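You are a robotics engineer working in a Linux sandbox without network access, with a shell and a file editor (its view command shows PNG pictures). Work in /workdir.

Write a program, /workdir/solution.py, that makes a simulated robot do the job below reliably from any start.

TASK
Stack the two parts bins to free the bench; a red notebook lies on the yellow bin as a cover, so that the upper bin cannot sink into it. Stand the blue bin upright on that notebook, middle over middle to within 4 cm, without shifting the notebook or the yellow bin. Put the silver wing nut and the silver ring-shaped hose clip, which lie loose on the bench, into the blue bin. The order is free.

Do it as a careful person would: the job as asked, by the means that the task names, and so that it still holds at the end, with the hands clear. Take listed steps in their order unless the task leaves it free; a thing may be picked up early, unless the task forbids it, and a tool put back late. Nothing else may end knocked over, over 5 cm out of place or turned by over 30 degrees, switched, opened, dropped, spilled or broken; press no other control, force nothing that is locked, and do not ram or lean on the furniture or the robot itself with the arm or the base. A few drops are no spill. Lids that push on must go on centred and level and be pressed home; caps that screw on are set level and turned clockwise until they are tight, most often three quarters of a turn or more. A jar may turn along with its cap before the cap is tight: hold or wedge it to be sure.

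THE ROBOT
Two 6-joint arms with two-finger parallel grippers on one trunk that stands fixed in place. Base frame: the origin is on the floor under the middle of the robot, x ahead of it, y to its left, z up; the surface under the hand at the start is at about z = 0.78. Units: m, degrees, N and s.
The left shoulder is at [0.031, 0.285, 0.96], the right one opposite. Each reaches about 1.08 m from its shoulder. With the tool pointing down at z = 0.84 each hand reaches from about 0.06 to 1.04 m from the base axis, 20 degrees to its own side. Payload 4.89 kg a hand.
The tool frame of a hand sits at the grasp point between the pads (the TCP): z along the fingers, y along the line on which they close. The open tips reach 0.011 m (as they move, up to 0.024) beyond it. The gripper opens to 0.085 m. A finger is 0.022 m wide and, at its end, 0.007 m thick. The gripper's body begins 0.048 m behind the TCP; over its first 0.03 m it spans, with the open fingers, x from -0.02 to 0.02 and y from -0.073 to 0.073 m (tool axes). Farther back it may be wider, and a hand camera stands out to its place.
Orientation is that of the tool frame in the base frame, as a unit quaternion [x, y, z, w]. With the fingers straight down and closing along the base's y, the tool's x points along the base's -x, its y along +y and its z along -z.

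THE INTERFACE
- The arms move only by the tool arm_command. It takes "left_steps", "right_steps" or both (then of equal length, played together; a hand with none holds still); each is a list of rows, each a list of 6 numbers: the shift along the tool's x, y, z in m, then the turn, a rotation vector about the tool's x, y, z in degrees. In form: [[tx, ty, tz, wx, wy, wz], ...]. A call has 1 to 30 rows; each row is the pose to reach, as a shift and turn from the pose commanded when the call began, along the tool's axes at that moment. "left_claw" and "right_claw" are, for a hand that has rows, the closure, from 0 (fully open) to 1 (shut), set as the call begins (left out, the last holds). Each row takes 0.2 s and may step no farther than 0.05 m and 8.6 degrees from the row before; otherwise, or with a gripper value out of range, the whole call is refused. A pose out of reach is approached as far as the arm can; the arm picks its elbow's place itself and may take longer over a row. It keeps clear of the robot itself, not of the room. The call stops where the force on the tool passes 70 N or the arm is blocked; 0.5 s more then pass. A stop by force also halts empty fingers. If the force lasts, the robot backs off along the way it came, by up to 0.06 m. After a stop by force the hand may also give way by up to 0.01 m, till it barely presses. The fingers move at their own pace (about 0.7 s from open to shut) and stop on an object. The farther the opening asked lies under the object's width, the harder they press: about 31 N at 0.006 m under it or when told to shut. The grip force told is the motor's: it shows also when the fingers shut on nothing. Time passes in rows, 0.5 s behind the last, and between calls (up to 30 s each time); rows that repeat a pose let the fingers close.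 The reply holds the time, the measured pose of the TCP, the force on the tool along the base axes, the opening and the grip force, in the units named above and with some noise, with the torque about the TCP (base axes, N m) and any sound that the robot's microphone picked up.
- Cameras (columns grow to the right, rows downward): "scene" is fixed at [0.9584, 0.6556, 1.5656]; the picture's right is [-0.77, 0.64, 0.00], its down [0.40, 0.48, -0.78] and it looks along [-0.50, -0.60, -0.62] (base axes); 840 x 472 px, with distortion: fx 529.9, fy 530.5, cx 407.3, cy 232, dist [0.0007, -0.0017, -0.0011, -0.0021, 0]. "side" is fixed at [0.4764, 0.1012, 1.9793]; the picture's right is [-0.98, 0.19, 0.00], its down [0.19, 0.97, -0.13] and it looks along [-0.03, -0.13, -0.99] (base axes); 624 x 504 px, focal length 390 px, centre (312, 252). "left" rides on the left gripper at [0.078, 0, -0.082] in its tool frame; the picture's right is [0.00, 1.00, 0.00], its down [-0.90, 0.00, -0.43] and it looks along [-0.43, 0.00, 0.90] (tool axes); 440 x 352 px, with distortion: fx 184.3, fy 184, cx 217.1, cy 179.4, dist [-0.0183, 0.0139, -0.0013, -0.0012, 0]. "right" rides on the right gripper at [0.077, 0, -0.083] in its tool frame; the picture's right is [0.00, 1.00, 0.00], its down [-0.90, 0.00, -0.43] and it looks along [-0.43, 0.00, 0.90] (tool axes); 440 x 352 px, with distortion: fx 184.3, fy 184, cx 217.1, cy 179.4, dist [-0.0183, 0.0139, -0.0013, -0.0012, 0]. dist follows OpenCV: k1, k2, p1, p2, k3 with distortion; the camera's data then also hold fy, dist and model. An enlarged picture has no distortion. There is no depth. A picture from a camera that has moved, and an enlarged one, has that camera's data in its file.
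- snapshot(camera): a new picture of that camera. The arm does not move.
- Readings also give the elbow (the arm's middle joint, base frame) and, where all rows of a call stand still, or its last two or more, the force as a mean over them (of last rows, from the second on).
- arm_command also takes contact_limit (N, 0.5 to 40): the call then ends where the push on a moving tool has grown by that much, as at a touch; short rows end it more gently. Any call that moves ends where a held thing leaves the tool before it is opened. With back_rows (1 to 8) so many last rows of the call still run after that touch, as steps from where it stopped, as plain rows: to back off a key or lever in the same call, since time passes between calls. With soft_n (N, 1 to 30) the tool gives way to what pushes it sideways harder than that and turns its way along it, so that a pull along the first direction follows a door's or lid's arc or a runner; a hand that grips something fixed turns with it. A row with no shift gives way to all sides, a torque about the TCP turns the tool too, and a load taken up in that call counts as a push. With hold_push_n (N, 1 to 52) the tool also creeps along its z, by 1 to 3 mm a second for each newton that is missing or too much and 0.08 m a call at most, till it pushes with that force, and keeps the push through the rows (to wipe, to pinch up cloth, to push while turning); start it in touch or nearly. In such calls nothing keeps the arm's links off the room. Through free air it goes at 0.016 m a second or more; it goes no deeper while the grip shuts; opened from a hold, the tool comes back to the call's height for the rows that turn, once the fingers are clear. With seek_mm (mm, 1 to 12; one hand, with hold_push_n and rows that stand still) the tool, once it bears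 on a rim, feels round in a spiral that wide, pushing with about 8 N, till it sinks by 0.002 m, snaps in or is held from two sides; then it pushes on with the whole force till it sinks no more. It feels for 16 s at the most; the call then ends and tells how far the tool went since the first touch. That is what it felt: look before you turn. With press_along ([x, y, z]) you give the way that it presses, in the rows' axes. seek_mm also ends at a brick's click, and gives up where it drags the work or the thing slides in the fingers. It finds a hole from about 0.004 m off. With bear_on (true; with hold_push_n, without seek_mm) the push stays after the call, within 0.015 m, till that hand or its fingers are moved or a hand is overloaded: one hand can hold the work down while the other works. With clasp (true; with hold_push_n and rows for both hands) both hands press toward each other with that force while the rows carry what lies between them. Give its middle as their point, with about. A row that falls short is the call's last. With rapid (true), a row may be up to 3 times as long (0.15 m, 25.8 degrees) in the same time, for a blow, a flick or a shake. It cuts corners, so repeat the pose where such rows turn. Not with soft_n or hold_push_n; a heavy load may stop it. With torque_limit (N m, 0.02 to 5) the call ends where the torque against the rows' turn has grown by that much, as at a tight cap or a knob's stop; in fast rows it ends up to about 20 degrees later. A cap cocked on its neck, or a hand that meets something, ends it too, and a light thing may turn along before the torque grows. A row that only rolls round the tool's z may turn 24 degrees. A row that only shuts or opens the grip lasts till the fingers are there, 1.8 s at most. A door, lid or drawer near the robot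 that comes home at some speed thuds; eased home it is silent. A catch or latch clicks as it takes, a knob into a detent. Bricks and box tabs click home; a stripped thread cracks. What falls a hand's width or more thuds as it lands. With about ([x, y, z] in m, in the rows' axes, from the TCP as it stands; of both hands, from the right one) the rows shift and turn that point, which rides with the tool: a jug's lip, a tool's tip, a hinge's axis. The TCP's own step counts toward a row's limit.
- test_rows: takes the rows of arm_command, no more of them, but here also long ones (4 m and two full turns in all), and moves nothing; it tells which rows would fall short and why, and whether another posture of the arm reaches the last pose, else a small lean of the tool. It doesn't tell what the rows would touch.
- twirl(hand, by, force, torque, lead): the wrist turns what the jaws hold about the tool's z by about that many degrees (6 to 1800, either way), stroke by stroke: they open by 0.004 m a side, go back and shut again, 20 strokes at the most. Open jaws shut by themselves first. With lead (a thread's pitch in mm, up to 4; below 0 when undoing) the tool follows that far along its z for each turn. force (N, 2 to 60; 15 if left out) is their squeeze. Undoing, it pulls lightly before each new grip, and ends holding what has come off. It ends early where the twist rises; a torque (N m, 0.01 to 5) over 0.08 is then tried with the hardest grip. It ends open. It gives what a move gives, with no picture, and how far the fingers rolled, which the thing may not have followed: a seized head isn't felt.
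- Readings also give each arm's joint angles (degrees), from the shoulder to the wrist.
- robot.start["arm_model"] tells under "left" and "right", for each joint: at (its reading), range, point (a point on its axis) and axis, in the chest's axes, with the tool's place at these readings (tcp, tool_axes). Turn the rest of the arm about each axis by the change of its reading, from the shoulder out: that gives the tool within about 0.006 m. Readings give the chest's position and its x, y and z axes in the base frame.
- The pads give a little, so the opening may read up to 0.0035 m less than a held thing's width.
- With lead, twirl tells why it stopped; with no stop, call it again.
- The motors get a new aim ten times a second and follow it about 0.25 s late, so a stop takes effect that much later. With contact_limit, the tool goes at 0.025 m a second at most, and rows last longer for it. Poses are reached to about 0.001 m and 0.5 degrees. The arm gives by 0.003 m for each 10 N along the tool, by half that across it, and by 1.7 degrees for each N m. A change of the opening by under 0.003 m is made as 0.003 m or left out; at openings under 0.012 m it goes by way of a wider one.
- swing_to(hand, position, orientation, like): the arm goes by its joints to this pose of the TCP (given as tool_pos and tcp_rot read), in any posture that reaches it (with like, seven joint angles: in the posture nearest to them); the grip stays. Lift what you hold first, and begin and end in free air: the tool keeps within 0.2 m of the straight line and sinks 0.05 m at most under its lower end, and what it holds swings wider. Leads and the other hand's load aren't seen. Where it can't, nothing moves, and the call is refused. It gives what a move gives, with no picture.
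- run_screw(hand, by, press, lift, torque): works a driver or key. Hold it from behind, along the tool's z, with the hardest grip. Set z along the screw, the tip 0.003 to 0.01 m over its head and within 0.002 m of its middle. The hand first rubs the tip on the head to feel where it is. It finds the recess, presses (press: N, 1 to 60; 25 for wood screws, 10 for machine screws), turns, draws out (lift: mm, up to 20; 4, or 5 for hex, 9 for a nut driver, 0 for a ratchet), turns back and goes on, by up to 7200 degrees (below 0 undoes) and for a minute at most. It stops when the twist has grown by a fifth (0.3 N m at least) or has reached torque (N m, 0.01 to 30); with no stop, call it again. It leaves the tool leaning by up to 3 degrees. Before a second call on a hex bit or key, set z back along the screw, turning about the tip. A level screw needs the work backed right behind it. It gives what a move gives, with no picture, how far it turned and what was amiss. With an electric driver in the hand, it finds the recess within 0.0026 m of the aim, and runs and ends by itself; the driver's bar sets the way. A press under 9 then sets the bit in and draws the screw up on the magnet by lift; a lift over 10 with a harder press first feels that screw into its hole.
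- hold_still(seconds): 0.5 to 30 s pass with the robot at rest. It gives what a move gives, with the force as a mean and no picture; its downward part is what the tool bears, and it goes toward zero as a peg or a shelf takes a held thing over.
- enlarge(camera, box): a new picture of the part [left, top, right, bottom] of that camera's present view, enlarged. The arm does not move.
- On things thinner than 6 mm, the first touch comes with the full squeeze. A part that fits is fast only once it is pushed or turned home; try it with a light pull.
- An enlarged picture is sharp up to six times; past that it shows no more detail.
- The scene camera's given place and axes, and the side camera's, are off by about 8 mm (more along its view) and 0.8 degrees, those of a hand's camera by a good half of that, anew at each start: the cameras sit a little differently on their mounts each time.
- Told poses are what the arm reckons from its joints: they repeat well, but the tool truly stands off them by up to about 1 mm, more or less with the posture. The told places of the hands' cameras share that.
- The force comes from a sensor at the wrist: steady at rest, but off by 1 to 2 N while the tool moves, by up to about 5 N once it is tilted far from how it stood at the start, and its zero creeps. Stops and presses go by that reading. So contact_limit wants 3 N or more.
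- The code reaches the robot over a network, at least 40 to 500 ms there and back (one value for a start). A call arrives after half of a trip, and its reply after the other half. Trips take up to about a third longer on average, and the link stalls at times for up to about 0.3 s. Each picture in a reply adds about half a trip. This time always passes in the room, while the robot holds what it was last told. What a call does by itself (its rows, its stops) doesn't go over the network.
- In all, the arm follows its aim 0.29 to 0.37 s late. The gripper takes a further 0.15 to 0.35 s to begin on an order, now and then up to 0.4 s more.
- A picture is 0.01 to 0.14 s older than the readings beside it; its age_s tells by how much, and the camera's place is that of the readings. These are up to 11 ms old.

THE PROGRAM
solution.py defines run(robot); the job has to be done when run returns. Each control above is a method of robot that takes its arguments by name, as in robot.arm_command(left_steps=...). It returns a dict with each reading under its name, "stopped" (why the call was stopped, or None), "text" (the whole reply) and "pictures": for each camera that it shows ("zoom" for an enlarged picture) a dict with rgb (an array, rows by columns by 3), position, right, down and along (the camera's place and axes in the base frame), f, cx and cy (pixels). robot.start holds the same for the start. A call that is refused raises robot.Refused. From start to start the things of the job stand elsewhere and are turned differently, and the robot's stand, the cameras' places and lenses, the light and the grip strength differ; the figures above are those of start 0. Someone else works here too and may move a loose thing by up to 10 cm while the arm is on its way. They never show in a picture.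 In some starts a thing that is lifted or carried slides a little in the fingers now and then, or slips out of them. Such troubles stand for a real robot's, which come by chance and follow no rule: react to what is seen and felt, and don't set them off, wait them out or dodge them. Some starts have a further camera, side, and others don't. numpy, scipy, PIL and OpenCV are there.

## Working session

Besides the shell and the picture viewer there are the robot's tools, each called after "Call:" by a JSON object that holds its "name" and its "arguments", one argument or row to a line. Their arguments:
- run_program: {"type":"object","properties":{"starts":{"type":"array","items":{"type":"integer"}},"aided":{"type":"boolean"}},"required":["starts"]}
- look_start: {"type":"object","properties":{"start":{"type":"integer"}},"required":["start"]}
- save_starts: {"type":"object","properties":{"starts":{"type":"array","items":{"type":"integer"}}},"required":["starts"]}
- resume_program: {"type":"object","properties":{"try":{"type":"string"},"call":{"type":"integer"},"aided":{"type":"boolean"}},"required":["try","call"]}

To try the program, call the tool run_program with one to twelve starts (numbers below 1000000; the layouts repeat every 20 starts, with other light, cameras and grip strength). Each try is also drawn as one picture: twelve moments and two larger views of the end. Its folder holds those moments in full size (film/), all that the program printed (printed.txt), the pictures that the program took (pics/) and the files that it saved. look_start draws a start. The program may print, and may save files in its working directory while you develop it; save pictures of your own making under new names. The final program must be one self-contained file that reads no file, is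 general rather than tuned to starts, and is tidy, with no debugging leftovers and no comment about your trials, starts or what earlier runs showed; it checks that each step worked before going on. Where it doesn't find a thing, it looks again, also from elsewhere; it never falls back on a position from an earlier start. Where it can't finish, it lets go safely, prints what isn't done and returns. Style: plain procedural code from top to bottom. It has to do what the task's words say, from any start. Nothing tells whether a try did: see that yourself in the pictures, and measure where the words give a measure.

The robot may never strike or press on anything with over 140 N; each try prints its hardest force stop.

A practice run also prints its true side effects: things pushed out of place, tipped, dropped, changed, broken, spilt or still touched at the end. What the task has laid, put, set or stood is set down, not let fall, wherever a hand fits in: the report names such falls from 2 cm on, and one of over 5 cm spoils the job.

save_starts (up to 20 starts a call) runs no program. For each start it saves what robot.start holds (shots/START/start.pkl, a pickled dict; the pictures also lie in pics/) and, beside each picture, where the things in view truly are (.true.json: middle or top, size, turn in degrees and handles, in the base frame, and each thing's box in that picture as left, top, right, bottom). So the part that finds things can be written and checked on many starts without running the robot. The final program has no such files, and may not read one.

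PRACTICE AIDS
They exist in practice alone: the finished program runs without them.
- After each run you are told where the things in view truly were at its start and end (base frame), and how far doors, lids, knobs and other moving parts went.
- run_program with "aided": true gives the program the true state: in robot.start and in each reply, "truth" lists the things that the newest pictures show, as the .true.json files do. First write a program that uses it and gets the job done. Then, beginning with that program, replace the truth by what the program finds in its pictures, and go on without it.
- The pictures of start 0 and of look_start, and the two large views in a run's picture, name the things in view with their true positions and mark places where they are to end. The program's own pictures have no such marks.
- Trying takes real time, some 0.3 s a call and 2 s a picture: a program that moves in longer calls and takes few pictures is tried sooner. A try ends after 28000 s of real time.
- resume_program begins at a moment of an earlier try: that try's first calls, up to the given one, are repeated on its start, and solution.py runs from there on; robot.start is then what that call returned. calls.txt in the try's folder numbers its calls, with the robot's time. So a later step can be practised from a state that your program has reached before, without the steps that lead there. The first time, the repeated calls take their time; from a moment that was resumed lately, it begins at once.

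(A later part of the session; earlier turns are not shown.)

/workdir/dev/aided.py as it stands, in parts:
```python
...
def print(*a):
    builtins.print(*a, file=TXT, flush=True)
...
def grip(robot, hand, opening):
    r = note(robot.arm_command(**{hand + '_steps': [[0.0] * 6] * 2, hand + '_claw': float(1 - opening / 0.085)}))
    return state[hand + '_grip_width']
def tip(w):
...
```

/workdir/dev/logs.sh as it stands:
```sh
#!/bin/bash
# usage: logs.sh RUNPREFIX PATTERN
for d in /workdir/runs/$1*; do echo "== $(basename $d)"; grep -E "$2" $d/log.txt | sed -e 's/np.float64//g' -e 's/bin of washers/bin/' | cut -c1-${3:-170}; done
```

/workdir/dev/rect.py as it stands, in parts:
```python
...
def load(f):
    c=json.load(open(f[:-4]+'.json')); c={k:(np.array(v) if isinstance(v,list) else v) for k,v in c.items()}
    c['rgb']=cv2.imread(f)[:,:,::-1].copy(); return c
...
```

```bash
cd /workdir; dev/logs.sh 006 "plan|moved|left the|^over|^after (wing|hose)|err 0.0[0-9][3-9]|err 0.0[1-9]" 140
```

```text
== 006_start1
over bin t 23.4 [0.63, 0.052, 1.006] -90.0 tilt 2 in tool [-0.015 -0.072  0.051] w 0.0028 F [0.0, 0.2, -3.9] [0.26, 0.04, 0.0]
plan wing nut [0.588 0.175 0.79 ] 85.0 ang ((-95.00000000000001), -20) w 0.034 gap 0.019 cost0 0.0
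  STOP stopped in row 4 (left hand): the held thing left the tool; the commanded pose is now the measured one [0.591  0.2073 0.8789]
over wing nut t 55.4 [0.588, 0.181, 0.79] 85.0 tilt 0 in tool [ 0.005 -0.001  0.093] w 0.0 F [-0.3, -0.3, -1.6] [-0.05, -0.01, -0.01]
plan wing nut [0.588 0.181 0.79 ] 85.0 ang ((-94.99999999999999), -20) w 0.034 gap 0.025 cost0 0.0
over wing nut t 83.3 [0.665, 0.049, 1.08] -180.0 tilt 20 in tool [ 0.001 -0.     0.019] w 0.0123 F [0.0, -0.1, 0.0] [0.0, 0.02, -0.02]
after wing nut t 94.3 [0.661, 0.049, 0.931] -179.0 tilt 0 in tool [ 0.03  -0.     0.249] w 0.0851 F [-0.4, 0.3, -0.5] [-0.05, -0.06, -0.02]
plan hose clip [0.61  0.308 0.786] 31.0 ang ((31.0), 0) w 0.066 gap 0.106 cost0 0.0
over hose clip t 113.3 [0.617, 0.048, 1.083] 90.0 tilt 1 in tool [-0.001 -0.001  0.017] w 0.042 F [0.2, 0.3, -0.2] [-0.02, 0.04, -0.01]
after hose clip t 124.0 [0.615, 0.049, 0.928] 86.0 tilt 0 in tool [0.076 0.001 0.248] w 0.0851 F [-0.2, -0.3, -0.4] [0.04, -0.05, -0.01]
== 006_start12
over bin t 29.7 [0.58, -0.001, 1.009] -90.0 tilt 2 in tool [-0.015  0.072  0.048] w 0.0028 F [-0.3, -0.3, -3.8] [-0.27, -0.05, 0.0]
plan wing nut [0.518 0.154 0.79 ] -158.0 ang ((32.0), 20) w 0.034 gap 0.020 cost0 0.8333333333333334
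over wing nut t 78.2 [0.616, -0.001, 1.079] -180.0 tilt 23 in tool [ 0.001 -0.001  0.021] w 0.0123 F [0.0, 0.4, -0.2] [-0.08, 0.02, 0.01]
after wing nut t 92.6 [0.62, 0.001, 0.931] -180.0 tilt 0 in tool [ 0.023 -0.001  0.25 ] w 0.0847 F [0.2, 0.4, 0.2] [-0.08, 0.04, 0.0]
plan hose clip [0.627 0.197 0.786] -223.0 ang ((-43.0), 0) w 0.066 gap 0.052 cost0 0.0
over hose clip t 119.2 [0.566, -0.001, 1.083] -83.0 tilt 3 in tool [-0.    -0.001  0.017] w 0.0416 F [0.7, 0.5, -0.1] [-0.09, 0.1, 0.02]
after hose clip t 133.1 [0.566, -0.001, 0.928] -82.0 tilt 0 in tool [ 0.077 -0.001  0.249] w 0.0851 F [0.2, 0.4, 1.0] [-0.06, 0.05, 0.0]
== 006_start17
over bin t 23.6 [0.583, 0.051, 1.007] 90.0 tilt 2 in tool [0.015 0.072 0.051] w 0.0029 F [-0.5, -0.2, -4.0] [-0.26, -0.11, -0.01]
plan wing nut [0.425 0.364 0.79 ] 59.0 ang ((59.0), 0) w 0.034 gap 0.060 cost0 0.0
over wing nut t 64.0 [0.542, 0.05, 1.089] -180.0 tilt 2 in tool [-0.005  0.     0.011] w 0.0125 F [-0.3, 0.2, -0.1] [-0.03, -0.06, -0.01]
after wing nut t 80.5 [0.541, 0.049, 0.931] 178.0 tilt 0 in tool [0.103 0.    0.244] w 0.0853 F [-0.6, 0.4, -0.2] [-0.06, -0.08, -0.04]
plan hose clip [0.557 0.326 0.786] -83.0 ang ((-83.0), 0) w 0.066 gap 0.134 cost0 0.0
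over hose clip t 102.5 [0.596, 0.049, 1.083] -85.0 tilt 2 in tool [-0.001  0.     0.018] w 0.0415 F [-0.5, 0.3, -0.2] [-0.05, -0.07, 0.0]
after hose clip t 118.8 [0.596, 0.05, 0.928] -85.0 tilt 0 in tool [0.049 0.    0.251] w 0.0853 F [-0.3, 0.3, -0.7] [-0.05, -0.07, -0.03]
== 006_start2
over bin t 29.0 [0.633, -0.001, 1.003] 90.0 tilt 2 in tool [0.015 0.071 0.056] w 0.0027 F [0.5, -0.7, -4.1] [-0.21, 0.05, -0.01]
plan wing nut [0.614 0.11  0.79 ] 15.0 ang ((-75.0), -25) w 0.058 gap 0.010 cost0 4.0
  STOP stopped in row 6 (left hand): the held thing left the tool; the commanded pose is now the measured one [0.602  0.16   1.0705]
over wing nut t 67.6 [0.485, 0.207, 0.79] -143.0 tilt 0 in tool [ 0.187 -0.1    0.223] w 0.0 F [-0.4, 0.4, -0.4] [-0.07, -0.1, 0.0]
plan wing nut [0.485 0.207 0.79 ] -143.0 ang ((37.0), 0) w 0.034 gap 0.012 cost0 0.0
over wing nut t 100.2 [0.595, 0.0, 1.086] 0.0 tilt 1 in tool [-0.001  0.     0.014] w 0.0123 F [-0.4, 0.1, -0.3] [-0.02, -0.05, 0.0]
  STOP stopped in row 2 (left hand): the held thing left the tool; the commanded pose is now the measured one [5.961e-01 3.000e-04 9.730e-01
after wing nut t 116.5 [0.596, 0.0, 0.931] 0.0 tilt 0 in tool [0.097 0.002 0.244] w 0.0852 F [-0.1, -0.4, -0.4] [0.07, -0.01, -0.01]
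plan hose clip [0.534 0.15  0.786] -147.0 ang ((52.99999999999997), 5) w 0.066 gap 0.016 cost0 0.5
over hose clip t 145.7 [0.645, -0.002, 1.081] 72.0 tilt 9 in tool [-0.001  0.002  0.018] w 0.0399 F [-0.3, -0.1, -0.6] [0.03, -0.04, -0.02]
after hose clip t 163.6 [0.644, -0.002, 0.928] 72.0 tilt 0 in tool [ 0.049 -0.002  0.251] w 0.0852 F [-0.8, -0.4, -0.2] [0.04, -0.14, -0.03]
== 006_start3
over bin t 28.1 [0.63, 0.001, 1.009] -90.0 tilt 2 in tool [-0.015 -0.072  0.045] w 0.0027 F [0.0, -0.2, -4.6] [0.31, 0.04, -0.01]
plan wing nut [0.557 0.114 0.79 ] 36.0 ang ((-114.0), -30) w 0.034 gap 0.014 cost0 2.5
moved pre wing nut t 60.5 [0.51, 0.151, 0.79] 35.0 tilt 0 in tool [ 0.011 -0.058  0.058] w 0.0335 F [-0.4, 1.3, 0.5] [-0.12, -0.08, 0.08]
plan wing nut [0.51  0.151 0.79 ] 35.0 ang ((35.0), 20) w 0.034 gap 0.019 cost0 0.0
over wing nut t 92.0 [0.663, 0.0, 1.081] 0.0 tilt 20 in tool [ 0.002 -0.001  0.02 ] w 0.0124 F [0.4, 0.8, -1.0] [-0.1, 0.05, 0.0]
after wing nut t 104.0 [0.667, 0.0, 0.931] 0.0 tilt 0 in tool [ 0.023 -0.     0.25 ] w 0.0848 F [-0.3, 0.4, -1.1] [-0.03, -0.05, 0.0]
plan hose clip [0.658 0.361 0.786] -33.0 ang ((-33.0), 0) w 0.066 gap 0.210 cost0 0.0
over hose clip t 126.9 [0.612, 0.0, 1.083] 90.0 tilt 0 in tool [-0.     0.     0.017] w 0.042 F [-0.3, 0.8, -0.6] [-0.11, -0.05, -0.01]
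after hose clip t 138.8 [0.614, 0.0, 0.928] 90.0 tilt 0 in tool [ 0.075 -0.001  0.249] w 0.0853 F [-0.6, 0.8, -1.4] [-0.13, -0.09, -0.03]
== 006_start7
over bin t 29.1 [0.683, -0.05, 1.008] -90.0 tilt 2 in tool [-0.016 -0.073  0.046] w 0.0029 F [-0.1, -0.2, -4.4] [0.33, -0.02, 0.0]
plan wing nut [0.729 0.051 0.79 ] -2.0 ang ((-92.0), -30) w 0.058 gap 0.011 cost0 4.0
over wing nut t 73.5 [0.716, -0.052, 1.081] 89.0 tilt 30 in tool [ 0.    -0.     0.019] w 0.0378 F [0.3, 0.0, -0.3] [0.0, 0.07, -0.01]
after wing nut t 85.8 [0.71, -0.052, 0.931] 89.0 tilt 0 in tool [ 0.036 -0.002  0.251] w 0.0851 F [-0.5, 0.9, 0.2] [-0.13, -0.06, -0.04]
plan hose clip [0.546 0.383 0.786] -183.0 ang ((-3.0), 0) w 0.066 gap 0.280 cost0 0.0
over hose clip t 108.4 [0.664, -0.052, 1.084] -92.0 tilt 1 in tool [ 0.001 -0.001  0.016] w 0.0419 F [0.4, 0.2, -0.1] [-0.04, 0.08, -0.01]
after hose clip t 120.3 [0.666, -0.051, 0.928] -91.0 tilt 0 in tool [ 0.08  -0.001  0.247] w 0.0848 F [-0.2, 1.3, -0.5] [-0.21, -0.05, -0.05
```

```bash
cd /workdir; cat > dev/data.py <<'E'
import pickle,glob,numpy as np,cv2
def logs(pat='0*'):
    for f in sorted(glob.glob(f'/workdir/runs/{pat}/log.pkl')):
        yield f.split('/')[-2],pickle.load(open(f,'rb'))
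def sheet(ims,cols,out='/workdir/dev/m.png',labels=None):
    h=max(i.shape[0] for i in ims); w=max(i.shape[1] for i in ims); rows=(len(ims)+cols-1)//cols
    M=np.zeros((rows*h,cols*w,3),np.uint8)
    for k,im in enumerate(ims):
        im=np.ascontiguousarray(np.clip(im,0,255).astype(np.uint8))
        if im.ndim==2: im=cv2.cvtColor(im,cv2.COLOR_GRAY2RGB)
        if labels: cv2.putText(im,str(labels[k]),(3,12),0,0.4,(0,255,0),1)
        M[k//cols*h:k//cols*h+im.shape[0],k%cols*w:k%cols*w+im.shape[1]]=im
    cv2.imwrite(out,M[:,:,::-1])
E
cd dev; python3 - <<'E'
from data import *
ims=[];lab=[]
for n,L in logs('006_start7'):
    seen=set()
    for l in L:
        if l['tag'] in('home','binset','grip hose clip','down hose clip','near hose clip','after wing nut') : continue
        if l['tag'] in seen and l['tag']!='stack': continue
        seen.add(l['tag']); ims.append(cv2.resize(l['cam']['rgb'],(352,281),interpolation=cv2.INTER_AREA)); lab.append(l['tag'])
sheet(ims[:20],5,labels=lab)
E
```

```text
(no output)
```

View /workdir/dev/m.png

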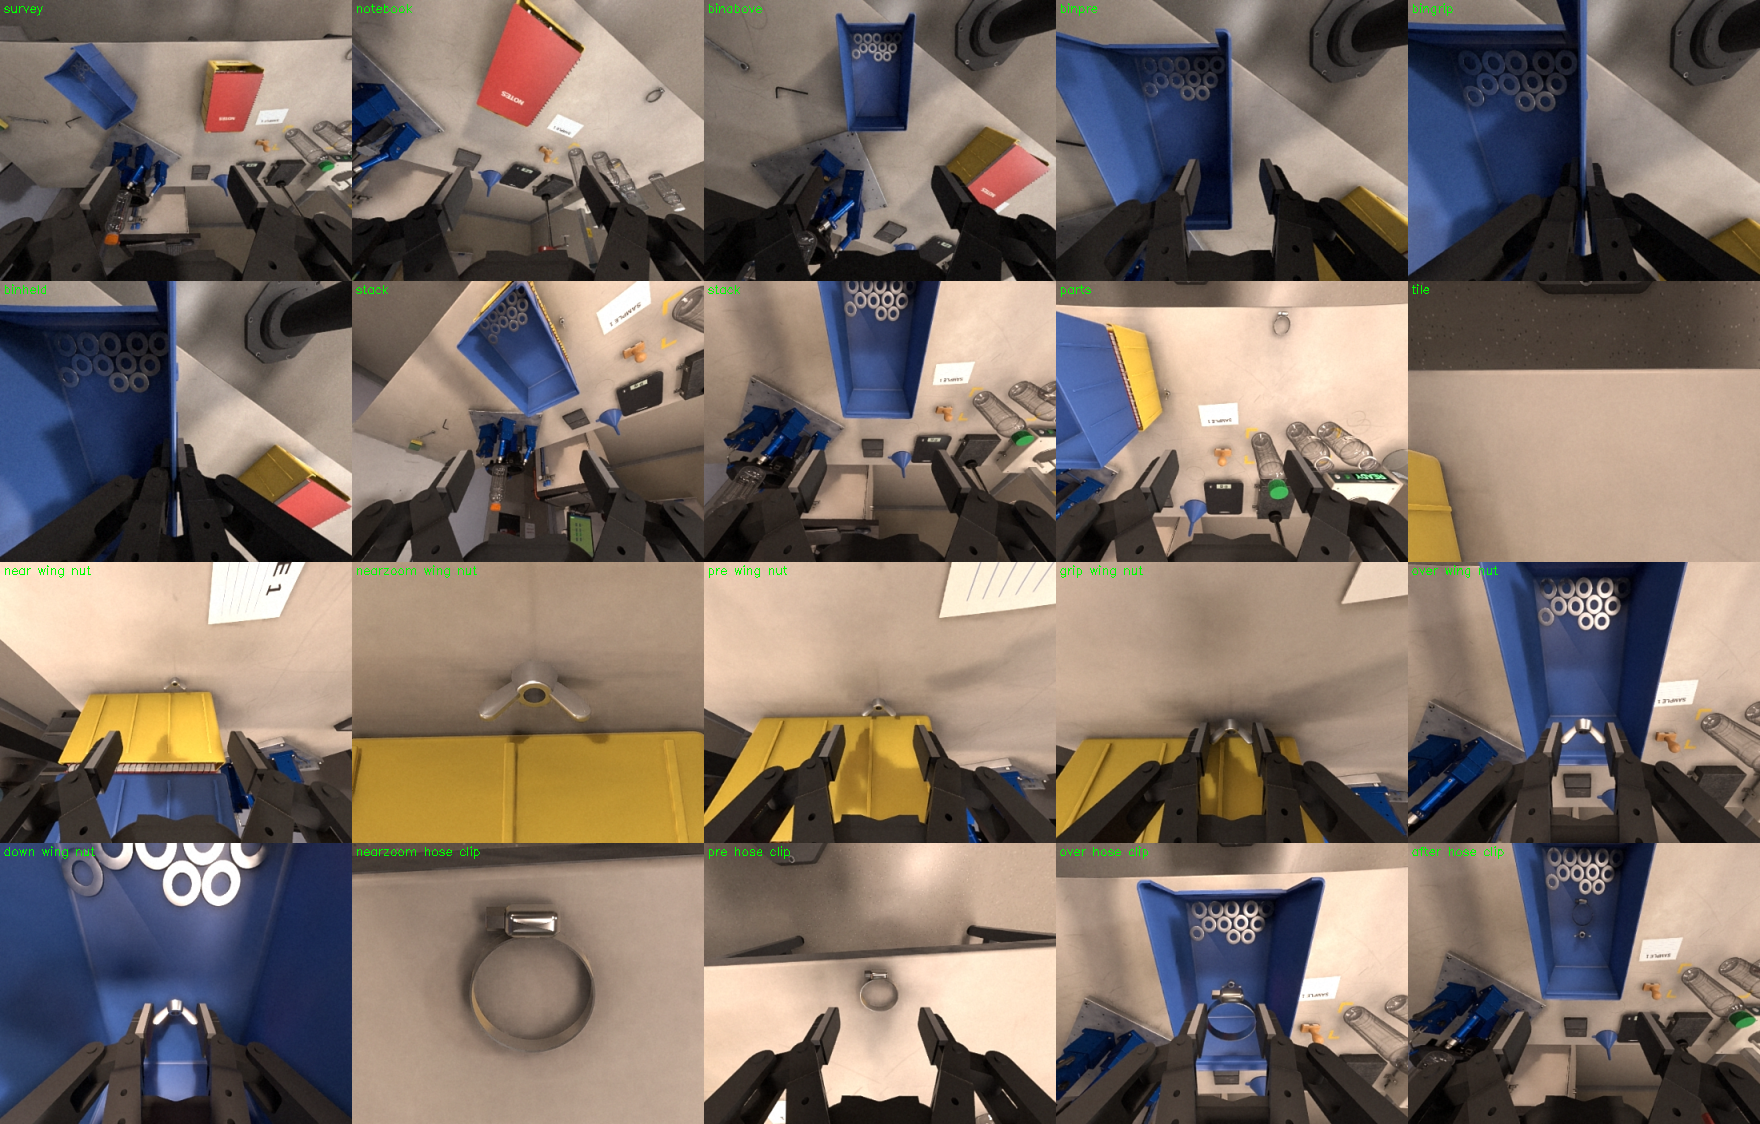

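```bash
cd /workdir/dev; python3 - <<'E'
from data import *
from scipy.spatial.transform import Rotation as Rot
for n,L in list(logs('006*'))[:3]:
    for h in('left','right'):
        a=np.array([np.r_[Rot.from_quat(l['rot']).inv().apply(l['cam']['position']-l['pos']),Rot.from_quat(l['rot']).inv().apply(l['cam']['along'])] for l in L if l['hand']==h])
        print(n,h,len(a),(a.mean(0)*1000).round(1),(a.std(0)*1000).round(2))
ims=[];lab=[]
for n,L in logs('00[56]*'):
    for l in L:
        if l['tag'].startswith('nearzoom wing'):
            t=l['truth']['wing nut']; ims.append(l['cam']['rgb'][70:280,110:330]); lab.append(f"{n[4:]} {t['tilt']}")
for n,L in logs('00[56]*'):
    for l in L:
        if l['tag'].startswith('nearzoom hose'):
            ims.append(l['cam']['rgb'][60:270,110:330]); lab.append(n[4:])
sheet(ims,7,labels=lab)
E
```

```text
006_start1 left 33 [  77.5   -0.   -83.1 -430.2   -1.1  902.7] [0.25 0.58 0.23 1.1  0.73 0.53]
006_start1 right 8 [ 7.740e+01 -3.000e-01 -8.180e+01 -4.292e+02 -8.000e-01  9.032e+02] [0.37 0.38 0.24 0.78 1.03 0.36]
006_start12 left 23 [ 7.720e+01  7.000e-01 -8.310e+01 -4.307e+02  4.000e-01  9.025e+02] [0.38 0.15 0.18 1.26 1.7  0.61]
006_start12 right 8 [ 7.760e+01 -1.000e-01 -8.200e+01 -4.312e+02  0.000e+00  9.023e+02] [0.24 0.48 0.13 1.33 2.81 0.61]
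006_start17 left 23 [ 7.680e+01  1.000e-01 -8.310e+01 -4.301e+02  9.000e-01  9.028e+02] [0.49 0.43 0.21 0.81 1.59 0.37]
006_start17 right 8 [ 7.740e+01  2.000e-01 -8.210e+01 -4.298e+02  4.000e-01  9.029e+02] [0.18 0.11 0.11 0.57 0.35 0.28]
```

View /workdir/dev/m.png

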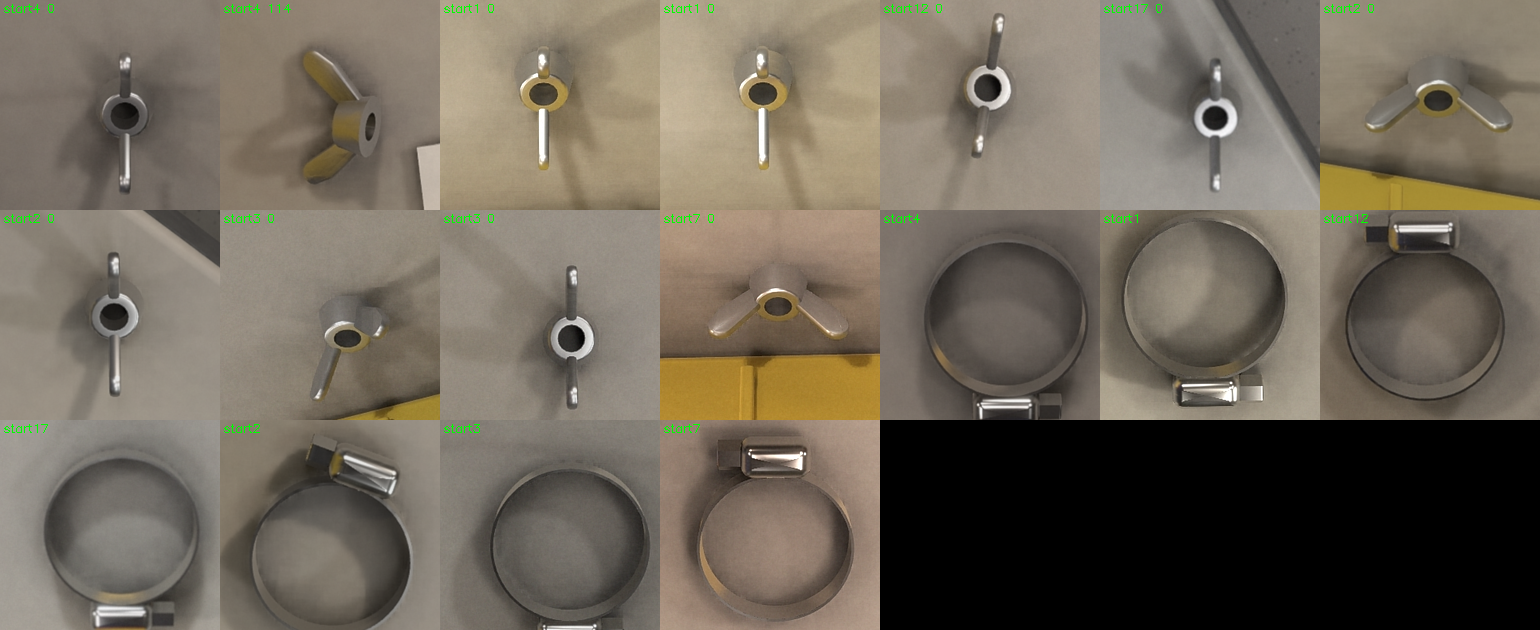

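```bash
cd /workdir/dev; cat > p0_head.py <<'E'
"""Stand the blue bin on the notebook that covers the yellow bin, then put the wing nut and the hose clip into it.

Lengths are in m, angles in degrees, places in the base frame.  A hand's attitude is (yaw, pitch): at (0, 0) the
fingers point down and the camera is on the robot's side; a negative pitch leans the wrist toward the camera's side.
"""
import cv2
import numpy as np
from scipy import ndimage
from scipy.optimize import least_squares
from scipy.spatial.transform import Rotation

UP = np.array([0.0, 0.0, 1.0])
FINGERS_DOWN = Rotation.from_quat([0, 1, 0, 0])
SIDE = {"left": 1, "right": -1}
OPEN = 0.085
CAMERA_PLACE = np.array([0.077, 0.0, -0.082])

BENCH = 0.78
BIN_HALF = np.array([0.075, 0.1175])
BIN_HEIGHT = 0.125
BIN_FRONT = 0.065
BIN_FLOOR = 0.004
BIN_WALL = 0.003
BOOK_HALF = np.array([0.075, 0.105])
BOOK_TOP = BENCH + BIN_HEIGHT + 0.013
STACK_TOP = BOOK_TOP + BIN_HEIGHT

readings = {}
mounts = {}


# ---------------------------------------------------------------- geometry

def unit(angle):
    return np.array([np.cos(np.radians(angle)), np.sin(np.radians(angle)), 0.0])


def heading(vector):
    return np.degrees(np.arctan2(vector[1], vector[0]))


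def wrap(angle, about=0.0, period=360.0):
    return about + (angle - about + period / 2) % period - period / 2


def at_height(point, z):
    return np.array([point[0], point[1], z])


def apart(a, b):
    return float(np.hypot(a[0] - b[0], a[1] - b[1]))


def placed(points, place):
    """Model points in the base frame; a place is (x, y, z, yaw)."""
    return points @ np.array([unit(place[3]), unit(place[3] + 90), UP]) + place[:3]


def local(points, place):
    return (points - place[:3]) @ np.array([unit(place[3]), unit(place[3] + 90), UP]).T


def attitude(yaw, pitch=0.0, roll=0.0):
    return Rotation.from_euler("ZYX", [yaw, pitch, roll], degrees=True) * FINGERS_DOWN


def tool_pose(hand):
    return np.array(readings[hand + "_tool_pos"], float), Rotation.from_quat(readings[hand + "_tcp_rot"])


def finger_reach(opening):
    """How far the finger tips stand beyond the TCP."""
    return 0.024 - 8.7 * (opening / 2 - 0.004) ** 2


def hand_blocks(opening):
    """The hand as convex blocks in the tool frame: pads, finger links, knuckles and palm."""
    tip, half = finger_reach(opening), opening / 2
    knuckle = 0.064 + 0.13 * opening
    outlines = [(0.011, [(half, tip), (half + 0.008, tip), (half + 0.015, tip - 0.015), (half + 0.015, tip - 0.038),
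                         (half, tip - 0.038)]),
                (0.018, [(half + 0.004, tip - 0.035), (half + 0.033, tip - 0.035), (knuckle, -0.055), (knuckle, -0.09),
                         (0.008, -0.07), (0.008, -0.052)]),
                (0.036, [(0.0, -0.066), (0.03, -0.066), (0.04, -0.085), (0.0, -0.085)])]
    return [np.array([[x, side * y, z] for x in (-depth, depth) for y, z in outline])
            for depth, outline in outlines for side in (1, -1)]


E
cat > p2_vision.py <<'E'
# ---------------------------------------------------------------- pictures

def project(pic, points):
    seen = (np.asarray(points) - pic["position"]) @ pic["axes"].T
    return seen[..., :2] / np.maximum(seen[..., 2:], 0.005) * pic["focal"] + pic["centre"]


def on_plane(pic, pixels, z):
    flat = (np.asarray(pixels, float) - pic["centre"]) / pic["focal"]
    rays = flat @ pic["axes"][:2] + pic["axes"][2]
    return pic["position"] + rays * (z - pic["position"][2]) / np.minimum(rays[..., 2:], -1e-3)


def sample(field, pixels):
    return ndimage.map_coordinates(field, [pixels[..., 1], pixels[..., 0]], order=1, cval=0.0)


def paint(canvas, pixels, value=1):
    hull = cv2.convexHull(np.clip(np.round(pixels * 16), -1e6, 1e6).astype(np.int32))
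    cv2.fillConvexPoly(canvas, hull, value, cv2.LINE_8, 4)


def remounted(pic, change):
    """The same picture with its camera shifted (m) and turned (rad) along its own axes."""
    return dict(pic, position=pic["position"] + change[:3] @ pic["axes"],
                axes=Rotation.from_rotvec(change[3:]).as_matrix() @ pic["axes"])


def prepare(hand, raw):
    """A hand camera's picture without distortion, with the corrected camera pose and a mask of what the hand hides."""
    image = np.asarray(raw["rgb"], np.float32)
    focal = np.array([raw["f"], raw.get("fy", raw["f"])], float)
    centre = np.array([raw["cx"], raw["cy"]], float) - 0.5
    if "dist" in raw:
        matrix = np.array([[focal[0], 0, centre[0]], [0, focal[1], centre[1]], [0, 0, 1]])
        maps = cv2.initUndistortRectifyMap(matrix, np.array(raw["dist"], float), None, matrix, image.shape[1::-1],
                                           cv2.CV_32FC1)
        image = cv2.remap(image, *maps, cv2.INTER_CUBIC, borderMode=cv2.BORDER_REPLICATE).clip(0, 255)
    pic = {"image": image, "focal": focal, "centre": centre, "position": np.array(raw["position"], float),
           "axes": np.array([raw["right"], raw["down"], raw["along"]], float)}
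    mount = mounts.setdefault(hand, {"change": np.zeros(6), "views": []})
    position, turn = tool_pose(hand)
    opening = readings[hand + "_grip_width"]
    if "dist" in raw and opening > OPEN - 0.001:
        mount["views"].append(dict(pic, position=turn.inv().apply(pic["position"] - position),
                                   axes=turn.inv().apply(pic["axes"])))
        mount["change"] = calibrate(mount["views"][-8:])
    pic = remounted(pic, mount["change"])
    hidden = np.zeros(image.shape[:2], np.uint8)
    for block in hand_blocks(opening):
        paint(hidden, project(pic, turn.apply(block) + position))
    pic["clear"] = 1 - cv2.dilate(hidden, np.ones((9, 9), np.uint8)).astype(np.float32)
    return pic


def nearest_fall(field, pixels, normals, reach):
    """Along each normal, the place where the field falls most steeply, and the size of that fall."""
    steps = np.arange(-reach - 1.5, reach + 1.6, 0.5)
    profile = sample(field, pixels[:, None] + steps[None, :, None] * normals[:, None])
    fall = profile[:, :-4] - profile[:, 4:]
    rows, best = np.arange(len(fall)), fall[:, 1:-1].argmax(1) + 1
    before, peak, after = fall[rows, best - 1], fall[rows, best], fall[rows, best + 1]
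    offset = steps[best + 2] + np.clip(0.25 * (after - before) / np.maximum(2 * peak - before - after, 1e-6), -0.5, 0.5)
    return pixels + offset[:, None] * normals, peak


def edge_points(start, end, count):
    return start + np.linspace(0.06, 0.94, count)[:, None] * (np.asarray(end) - start)


def calibrate(views):
    """How a hand camera truly sits on its mount, from where it sees the edges of the open finger pads."""
    view = dict(views[0], position=np.mean([v["position"] for v in views], 0), axes=np.mean([v["axes"] for v in views], 0))
    dark = -np.log(np.mean([v["image"].mean(2) / v["image"].mean() for v in views], 0) + 0.2)
    points, normals = [], []
    for side in (1, -1):
        y, tip = side * OPEN / 2, finger_reach(OPEN)
        for end in ([0.011, y, tip], [-0.011, y, tip - 0.034]):
            line = edge_points(np.array([-0.011, y, tip]), end, 20)
            along = project(view, line[-1]) - project(view, line[0])
            normal = np.array([along[1], -along[0]]) / np.linalg.norm(along)
            points.append(line)
            normals.append(np.tile(-side * np.sign(normal[0]) * normal, (len(line), 1)))
    points, normals = np.vstack(points), np.vstack(normals)
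    shifts = np.mgrid[-12:13, -12:13, -12:13].reshape(3, -1).T * 0.0012
    pixels = project(view, points[::3] - (shifts @ view["axes"])[:, None])
    falls = sample(dark, pixels - 1.5 * normals[::3]) - sample(dark, pixels + 1.5 * normals[::3])
    change = np.r_[shifts[np.sqrt(falls.clip(0, 1)).mean(1).argmax()], 0, 0, 0]
    spread = np.array([0.005] * 3 + [0.005] * 3)
    for reach in (3, 2, 2):
        found, fall = nearest_fall(dark, project(remounted(view, change), points), normals, reach)
        weight = np.clip(fall / 0.2, 0, 1)
        change = least_squares(lambda c: np.r_[weight * ((project(remounted(view, c), points) - found) * normals).sum(1),
                                               1.5 * c / spread], change, loss="soft_l1", x_scale=spread).x
    return change


# ---------------------------------------------------------------- finding the notebook and the blue bin

def blueness(image):
    red, _, blue = cv2.split(image)
    return (blue - red) / (blue + red + 10)


def redness(image):
    red, green, blue = cv2.split(image)
    return (red - green - np.abs(green - blue)) / (red + green + 10)


def bin_faces():
    (x, y), top, post = BIN_HALF, BIN_HEIGHT, BIN_HALF[0] - 0.01
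    walls = [(-x, -y, -x, y, top), (x, -y, x, y, top), (-x, y, x, y, top),
             (-x, -y, x, -y, BIN_FRONT), (-x, -y, -post, -y, top), (post, -y, x, -y, top)]
    return [np.array([[ax, ay, 0], [bx, by, 0], [bx, by, z], [ax, ay, z]]) for ax, ay, bx, by, z in walls] + [flat_face(BIN_HALF)]


def flat_face(half):
    return np.array([[-1, -1, 0], [1, -1, 0], [1, 1, 0], [-1, 1, 0]]) * np.r_[half, 0]


def outline(pic, faces, place):
    """The model's points that lie on its visible silhouette, with their outward normals, and the silhouette itself."""
    covered = np.zeros(pic["clear"].shape, np.float32)
    points, normals = [], []
    for face in faces:
        corners = project(pic, placed(face, place))
        paint(covered, corners)
        for k in range(len(face)):
            line = edge_points(face[k - 1], face[k], int(np.linalg.norm(face[k] - face[k - 1]) / 0.005) + 1)
            along = corners[k] - corners[k - 1]
            normal = np.array([along[1], -along[0]]) / (np.linalg.norm(along) + 1e-9)
            points += [line, line]
            normals += [np.tile(normal, (len(line), 1)), np.tile(-normal, (len(line), 1))]
    points, normals = np.vstack(points), np.vstack(normals)
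    pixels = project(pic, placed(points, place))
    keep = (sample(covered, pixels + 1.5 * normals) < 0.3) & (sample(covered, pixels - 2 * normals) > 0.7)
    for step in (-4, 4):
        keep &= sample(pic["clear"], pixels + step * normals) > 0.99
    return points[keep], normals[keep], covered * pic["clear"]


def fit_outline(pics, colour, faces, place, reaches=(12, 8, 5, 3, 2)):
    """Shift and turn a model on its level till its silhouette meets the colour's edges.

    Gives the place, and a score up to 1: the share of the silhouette that meets an edge, less the share that lacks the colour.
    """
    place = np.array(place, float)
    fields = [colour(pic["image"]) for pic in pics]
    for reach in reaches:
        marks = []
        for pic, field in zip(pics, fields):
            points, normals, covered = outline(pic, faces, place)
            if len(points):
                found, fall = nearest_fall(field.clip(-0.1, 0.4), project(pic, placed(points, place)), normals, reach)
                marks.append((pic, points, normals, found, np.clip(fall / 0.08, 0, 1), covered, field))
        if sum(len(mark[1]) for mark in marks) < 25:
            return place, 0.0

        def misses(step):
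            moved = place + [step[0] / 1000, step[1] / 1000, 0, step[2]]
            return np.concatenate([((project(pic, placed(points, moved)) - found) * normals).sum(1)
                                   for pic, points, normals, found, *_ in marks])

        weight = np.concatenate([mark[4] for mark in marks])
        step = least_squares(lambda s: np.r_[weight * misses(s), 0.05 * s], np.zeros(3), loss="cauchy", f_scale=reach / 3).x
        met = np.mean((np.abs(misses(step)) < 2) & (weight > 0.4))
        place += [step[0] / 1000, step[1] / 1000, 0, step[2]]
    lacking = sum((m[5] * (m[6] < 0.08)).sum() for m in marks) / sum(m[5].sum() for m in marks)
    return place, met - lacking


def rectangle_guesses(pics, colour, half, z, count=4):
    """Where a level rectangle of that colour may lie at height z."""
    cell = 0.008
    grid = np.dstack([*np.mgrid[0.15:1.1:cell, -0.95:0.95:cell], ])
    grid = np.dstack([grid, np.full(grid.shape[:2], z)])
    votes, seen = 0, 0
    for pic in pics:
        pixels = project(pic, grid)
        clear = sample(pic["clear"], pixels)
        votes = votes + clear * np.clip((sample(colour(pic["image"]), pixels) - 0.12) / 0.06, -1, 1)
        seen = seen + clear
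    votes = np.float32(votes / np.maximum(seen, 1))
    offsets = np.dstack([*np.mgrid[-22:23, -22:23] * cell, np.zeros((45, 45))])
    yaws, scores = np.arange(0, 180, 6), []
    for yaw in yaws:
        beyond = (np.abs(local(offsets, np.array([0, 0, 0, yaw]))[..., :2]) - half).max(2)
        inside, around = beyond < 0, (beyond > 0) & (beyond < 0.03)
        scores.append(cv2.filter2D(votes, -1, np.float32(inside / inside.sum() - 0.5 * around / around.sum())))
    best, turn = np.max(scores, 0), np.argmax(scores, 0)
    peaks = np.argwhere((best == ndimage.maximum_filter(best, 7)) & (best > 0.3))
    peaks = sorted(peaks, key=lambda p: -best[tuple(p)])[:count]
    return [np.r_[grid[tuple(p)], yaws[turn[tuple(p)]]] for p in peaks]


def best_fit(pics, colour, faces, guesses, least):
    place, score = max((fit_outline(pics, colour, faces, guess) for guess in guesses), key=lambda fit: fit[1], default=(None, 0))
    return place if score > least else None


def spot_notebook(pics):
    return best_fit(pics, redness, [flat_face(BOOK_HALF)], rectangle_guesses(pics, redness, BOOK_HALF, BOOK_TOP), 0.5)


def spot_bin(pics, level):
    """The blue bin standing at that level; its open front is on the side of its own -y."""
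    guesses = [np.array([x, y, level, yaw + turn]) for x, y, _, yaw in rectangle_guesses(pics, blueness, BIN_HALF, level + 0.1)
               for turn in (0, 180)]
    return best_fit(pics, blueness, bin_faces(), guesses, 0.5)


E
cat > vis.py <<'E'
exec(open('/workdir/dev/p0_head.py').read()); exec(open('/workdir/dev/p2_vision.py').read())
import os
if os.path.exists('/workdir/dev/p3_parts.py'): exec(open('/workdir/dev/p3_parts.py').read())
def prep(l):
    h=l['hand']; readings[h+'_tool_pos']=l['pos']; readings[h+'_tcp_rot']=l['rot']; readings[h+'_grip_width']=l['w']
    return prepare(h,l['cam'])
def overlay(pic,faces,place,col=(0,255,0)):
    im=pic['image'].copy(); im[pic['clear']<0.5]=im[pic['clear']<0.5]*0.6+np.array([60,0,60])
    if place is not None:
        pts,n,_=outline(pic,faces,place)
        for u,v in project(pic,placed(pts,place)): im[int(round(v)),int(round(u))]=col
    return im
E
cat > t1.py <<'E'
from data import *; from vis import *; import time
np.set_printoptions(precision=1,suppress=True,linewidth=200)
ims=[];lab=[]
for n,L in logs('00[56]*'):
    mounts.clear(); out=[]
    for l in L:
        tag=l['tag']
        if 'zoom' in tag or tag=='tile': continue
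        pic=prep(l); T=l['truth']
        t0=time.time()
        if tag in('survey','binabove','stack'):
            t=T['bin of washers']; lev=BOOK_TOP if tag=='stack' else BENCH
            p=spot_bin([pic],lev)
            if p is None: out.append(f'{tag} None')
            else: out.append(f"{tag} {np.r_[(p[:2]-t['centre'][:2])*1000,wrap(p[3]-t['yaw'])]} {fit_outline([pic],blueness,bin_faces(),p,(2,))[1]:.2f}")
            if '006' in n and len(ims)<12: ims.append(overlay(pic,bin_faces(),p)); lab.append(n+tag)
        if tag in('survey','notebook'):
            t=T['notebook']; p=spot_notebook([pic])
            out.append('nb None' if p is None else f"nb {np.r_[(p[:2]-t['centre'][:2])*1000,wrap(p[3]-t['yaw'],0,180)]} {fit_outline([pic],redness,[flat_face(BOOK_HALF)],p,(2,))[1]:.2f}")
    print(n,' | '.join(out)); print('    ',[m['change']*1000 for m in mounts.values()])
sheet(ims,4,labels=lab)
E
time python3 t1.py
```

```text
005_start2 survey [ 1.5 -7.  -0. ] 0.98 | nb [-9.1 -6.1  0.5] 0.99 | binabove [ 2.1 -0.9  0.2] 0.98 | stack [-0.1  0.1  0.2] 0.90 | stack [-0.4  0.2  0.1] 0.91
     [array([-1.6, -3.8, -6.7, -0.2,  0.1,  0.1]), array([-2. , -2.2, 11. ,  0.1, -0.5, -4.9])]
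005_start4 survey [ 2.8 -0.7  0.1] 0.94 | nb [-6.9 -3.   0.2] 0.85 | binabove [ 2.7 -1.3  0.7] 0.91 | stack [ 0.1  0.4 -0.7] 0.83 | stack [ 2.6  0.4 -0.4] 0.85 | stack [ 1.3 -1.  -0.1] 0.89
     [array([-4.3,  1.3, -4.3,  0.4,  3.4,  3.5]), array([-2.1, -2.7,  7.5, -0.1, -0.2, -1.1])]
005_start7 survey [ 3.4 -6.2  0.1] 0.96 | nb [-4.9 -6.2  0.5] 0.97 | binabove [ 0.5 -0.9 -0.3] 0.89 | stack [-1.9 -1.5 -0.1] 0.86 | stack [-1.3 -0.9 -0.1] 0.85
     [array([ 0.2,  3.9,  2.9, -0.1, -1.4, -9.1]), array([-1.5,  1.5,  2.3,  0.7,  0.4,  0.1])]
006_start1 survey [-7.4 -0.9  0. ] 0.96 | nb [-14.6  -3.1   0. ] 0.95 | nb [-13.8 -14.8   0.9] 0.95 | binabove [-0.4 -0.4 -0.4] 0.86 | stack [ 2.6 -3.3  0.7] 0.91 | stack [-0.8 -0.5  0.5] 0.89
     [array([ 1.5,  2.2, 10.9,  0.5, -0.8, -0.1]), array([-5.1,  1.9,  3.7,  0.7,  2.2,  3.4])]
006_start12 survey [12.7  3.4  0.9] 0.74 | nb [-3.8 -3.6  0.3] 0.98 | nb [-1.5 -1.3  0.6] 0.98 | binabove [2.2 0.8 0.3] 0.90 | stack [ 3.2 -5.1  0.3] 0.86 | stack [-0.5 -2.2  0. ] 0.83
     [array([ 0.6,  5.8,  5.5,  0.2, -1.1, -2.4]), array([0.5, 2.9, 0.3, 0.5, 0.8, 2.2])]
006_start17 survey [-0.3 -4.8 -0.2] 1.00 | nb [-6.6 -4.5 -0.6] 0.96 | nb [-0.2 -2.7 -0. ] 0.97 | binabove [ 4.9 -2.3 -0.4] 0.96 | stack [ 4.8 -4.2 -0.1] 0.92 | stack [ 1.3 -0.9  0.1] 0.88
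     [array([-2. , -0.5, -4.9,  0.1,  1.2,  3.5]), array([-3.4,  6.1,  2.7,  0.1,  0.6,  0.9])]
006_start2 survey [ 4.9 -1.  -0.6] 0.94 | nb [-2.9 -4.2  0.2] 0.99 | nb [-2.  -2.5  0.3] 0.95 | binabove [ 2.4 -1.1  0.1] 0.97 | stack [ 3.2 -3.   0.6] 0.91 | stack [ 0.3 -0.1  0.2] 0.96
     [array([-1.9, -1.6, 11. ,  0. , -1.1, -4.6]), array([-1.7, -3.9, -6.4, -0.3, -0.4, -1.7])]
006_start3 survey [-0.5 -7.5 -0.5] 0.98 | nb [ -8.  -10.   -0.2] 0.98 | nb [-4.7 -5.7 -0.3] 0.98 | binabove [ 0.3 -8.7  0.1] 0.95 | stack [ 36.6  -4.4 179.8] 0.55 | stack [ 1.7  1.1 -0.6] 0.83
     [array([-4.1, -4.6,  2.6, -0.4,  1.6,  1.6]), array([-0.7, -3.8, -4.9, -0.8,  0.5,  0.2])]
006_start7 survey [  1.  -15.5  -0.2] 0.98 | nb [-11.8 -10.5   0.4] 0.97 | nb [-1.5 -3.7  0.4] 0.98 | binabove [ 2.  -1.5 -0. ] 0.88 | stack [ 2.6 -1.4  0.7] 0.66 | stack [-4.6 -1.3  0.7] 0.81
     [array([-0.8,  1. ,  1.6,  0.4,  0.9,  1.2]), array([-0.2,  4.4,  3.1,  0.2, -1. , -3.7])]
real	0m42.696s
user	0m40.391s
sys	0m1.366s
```

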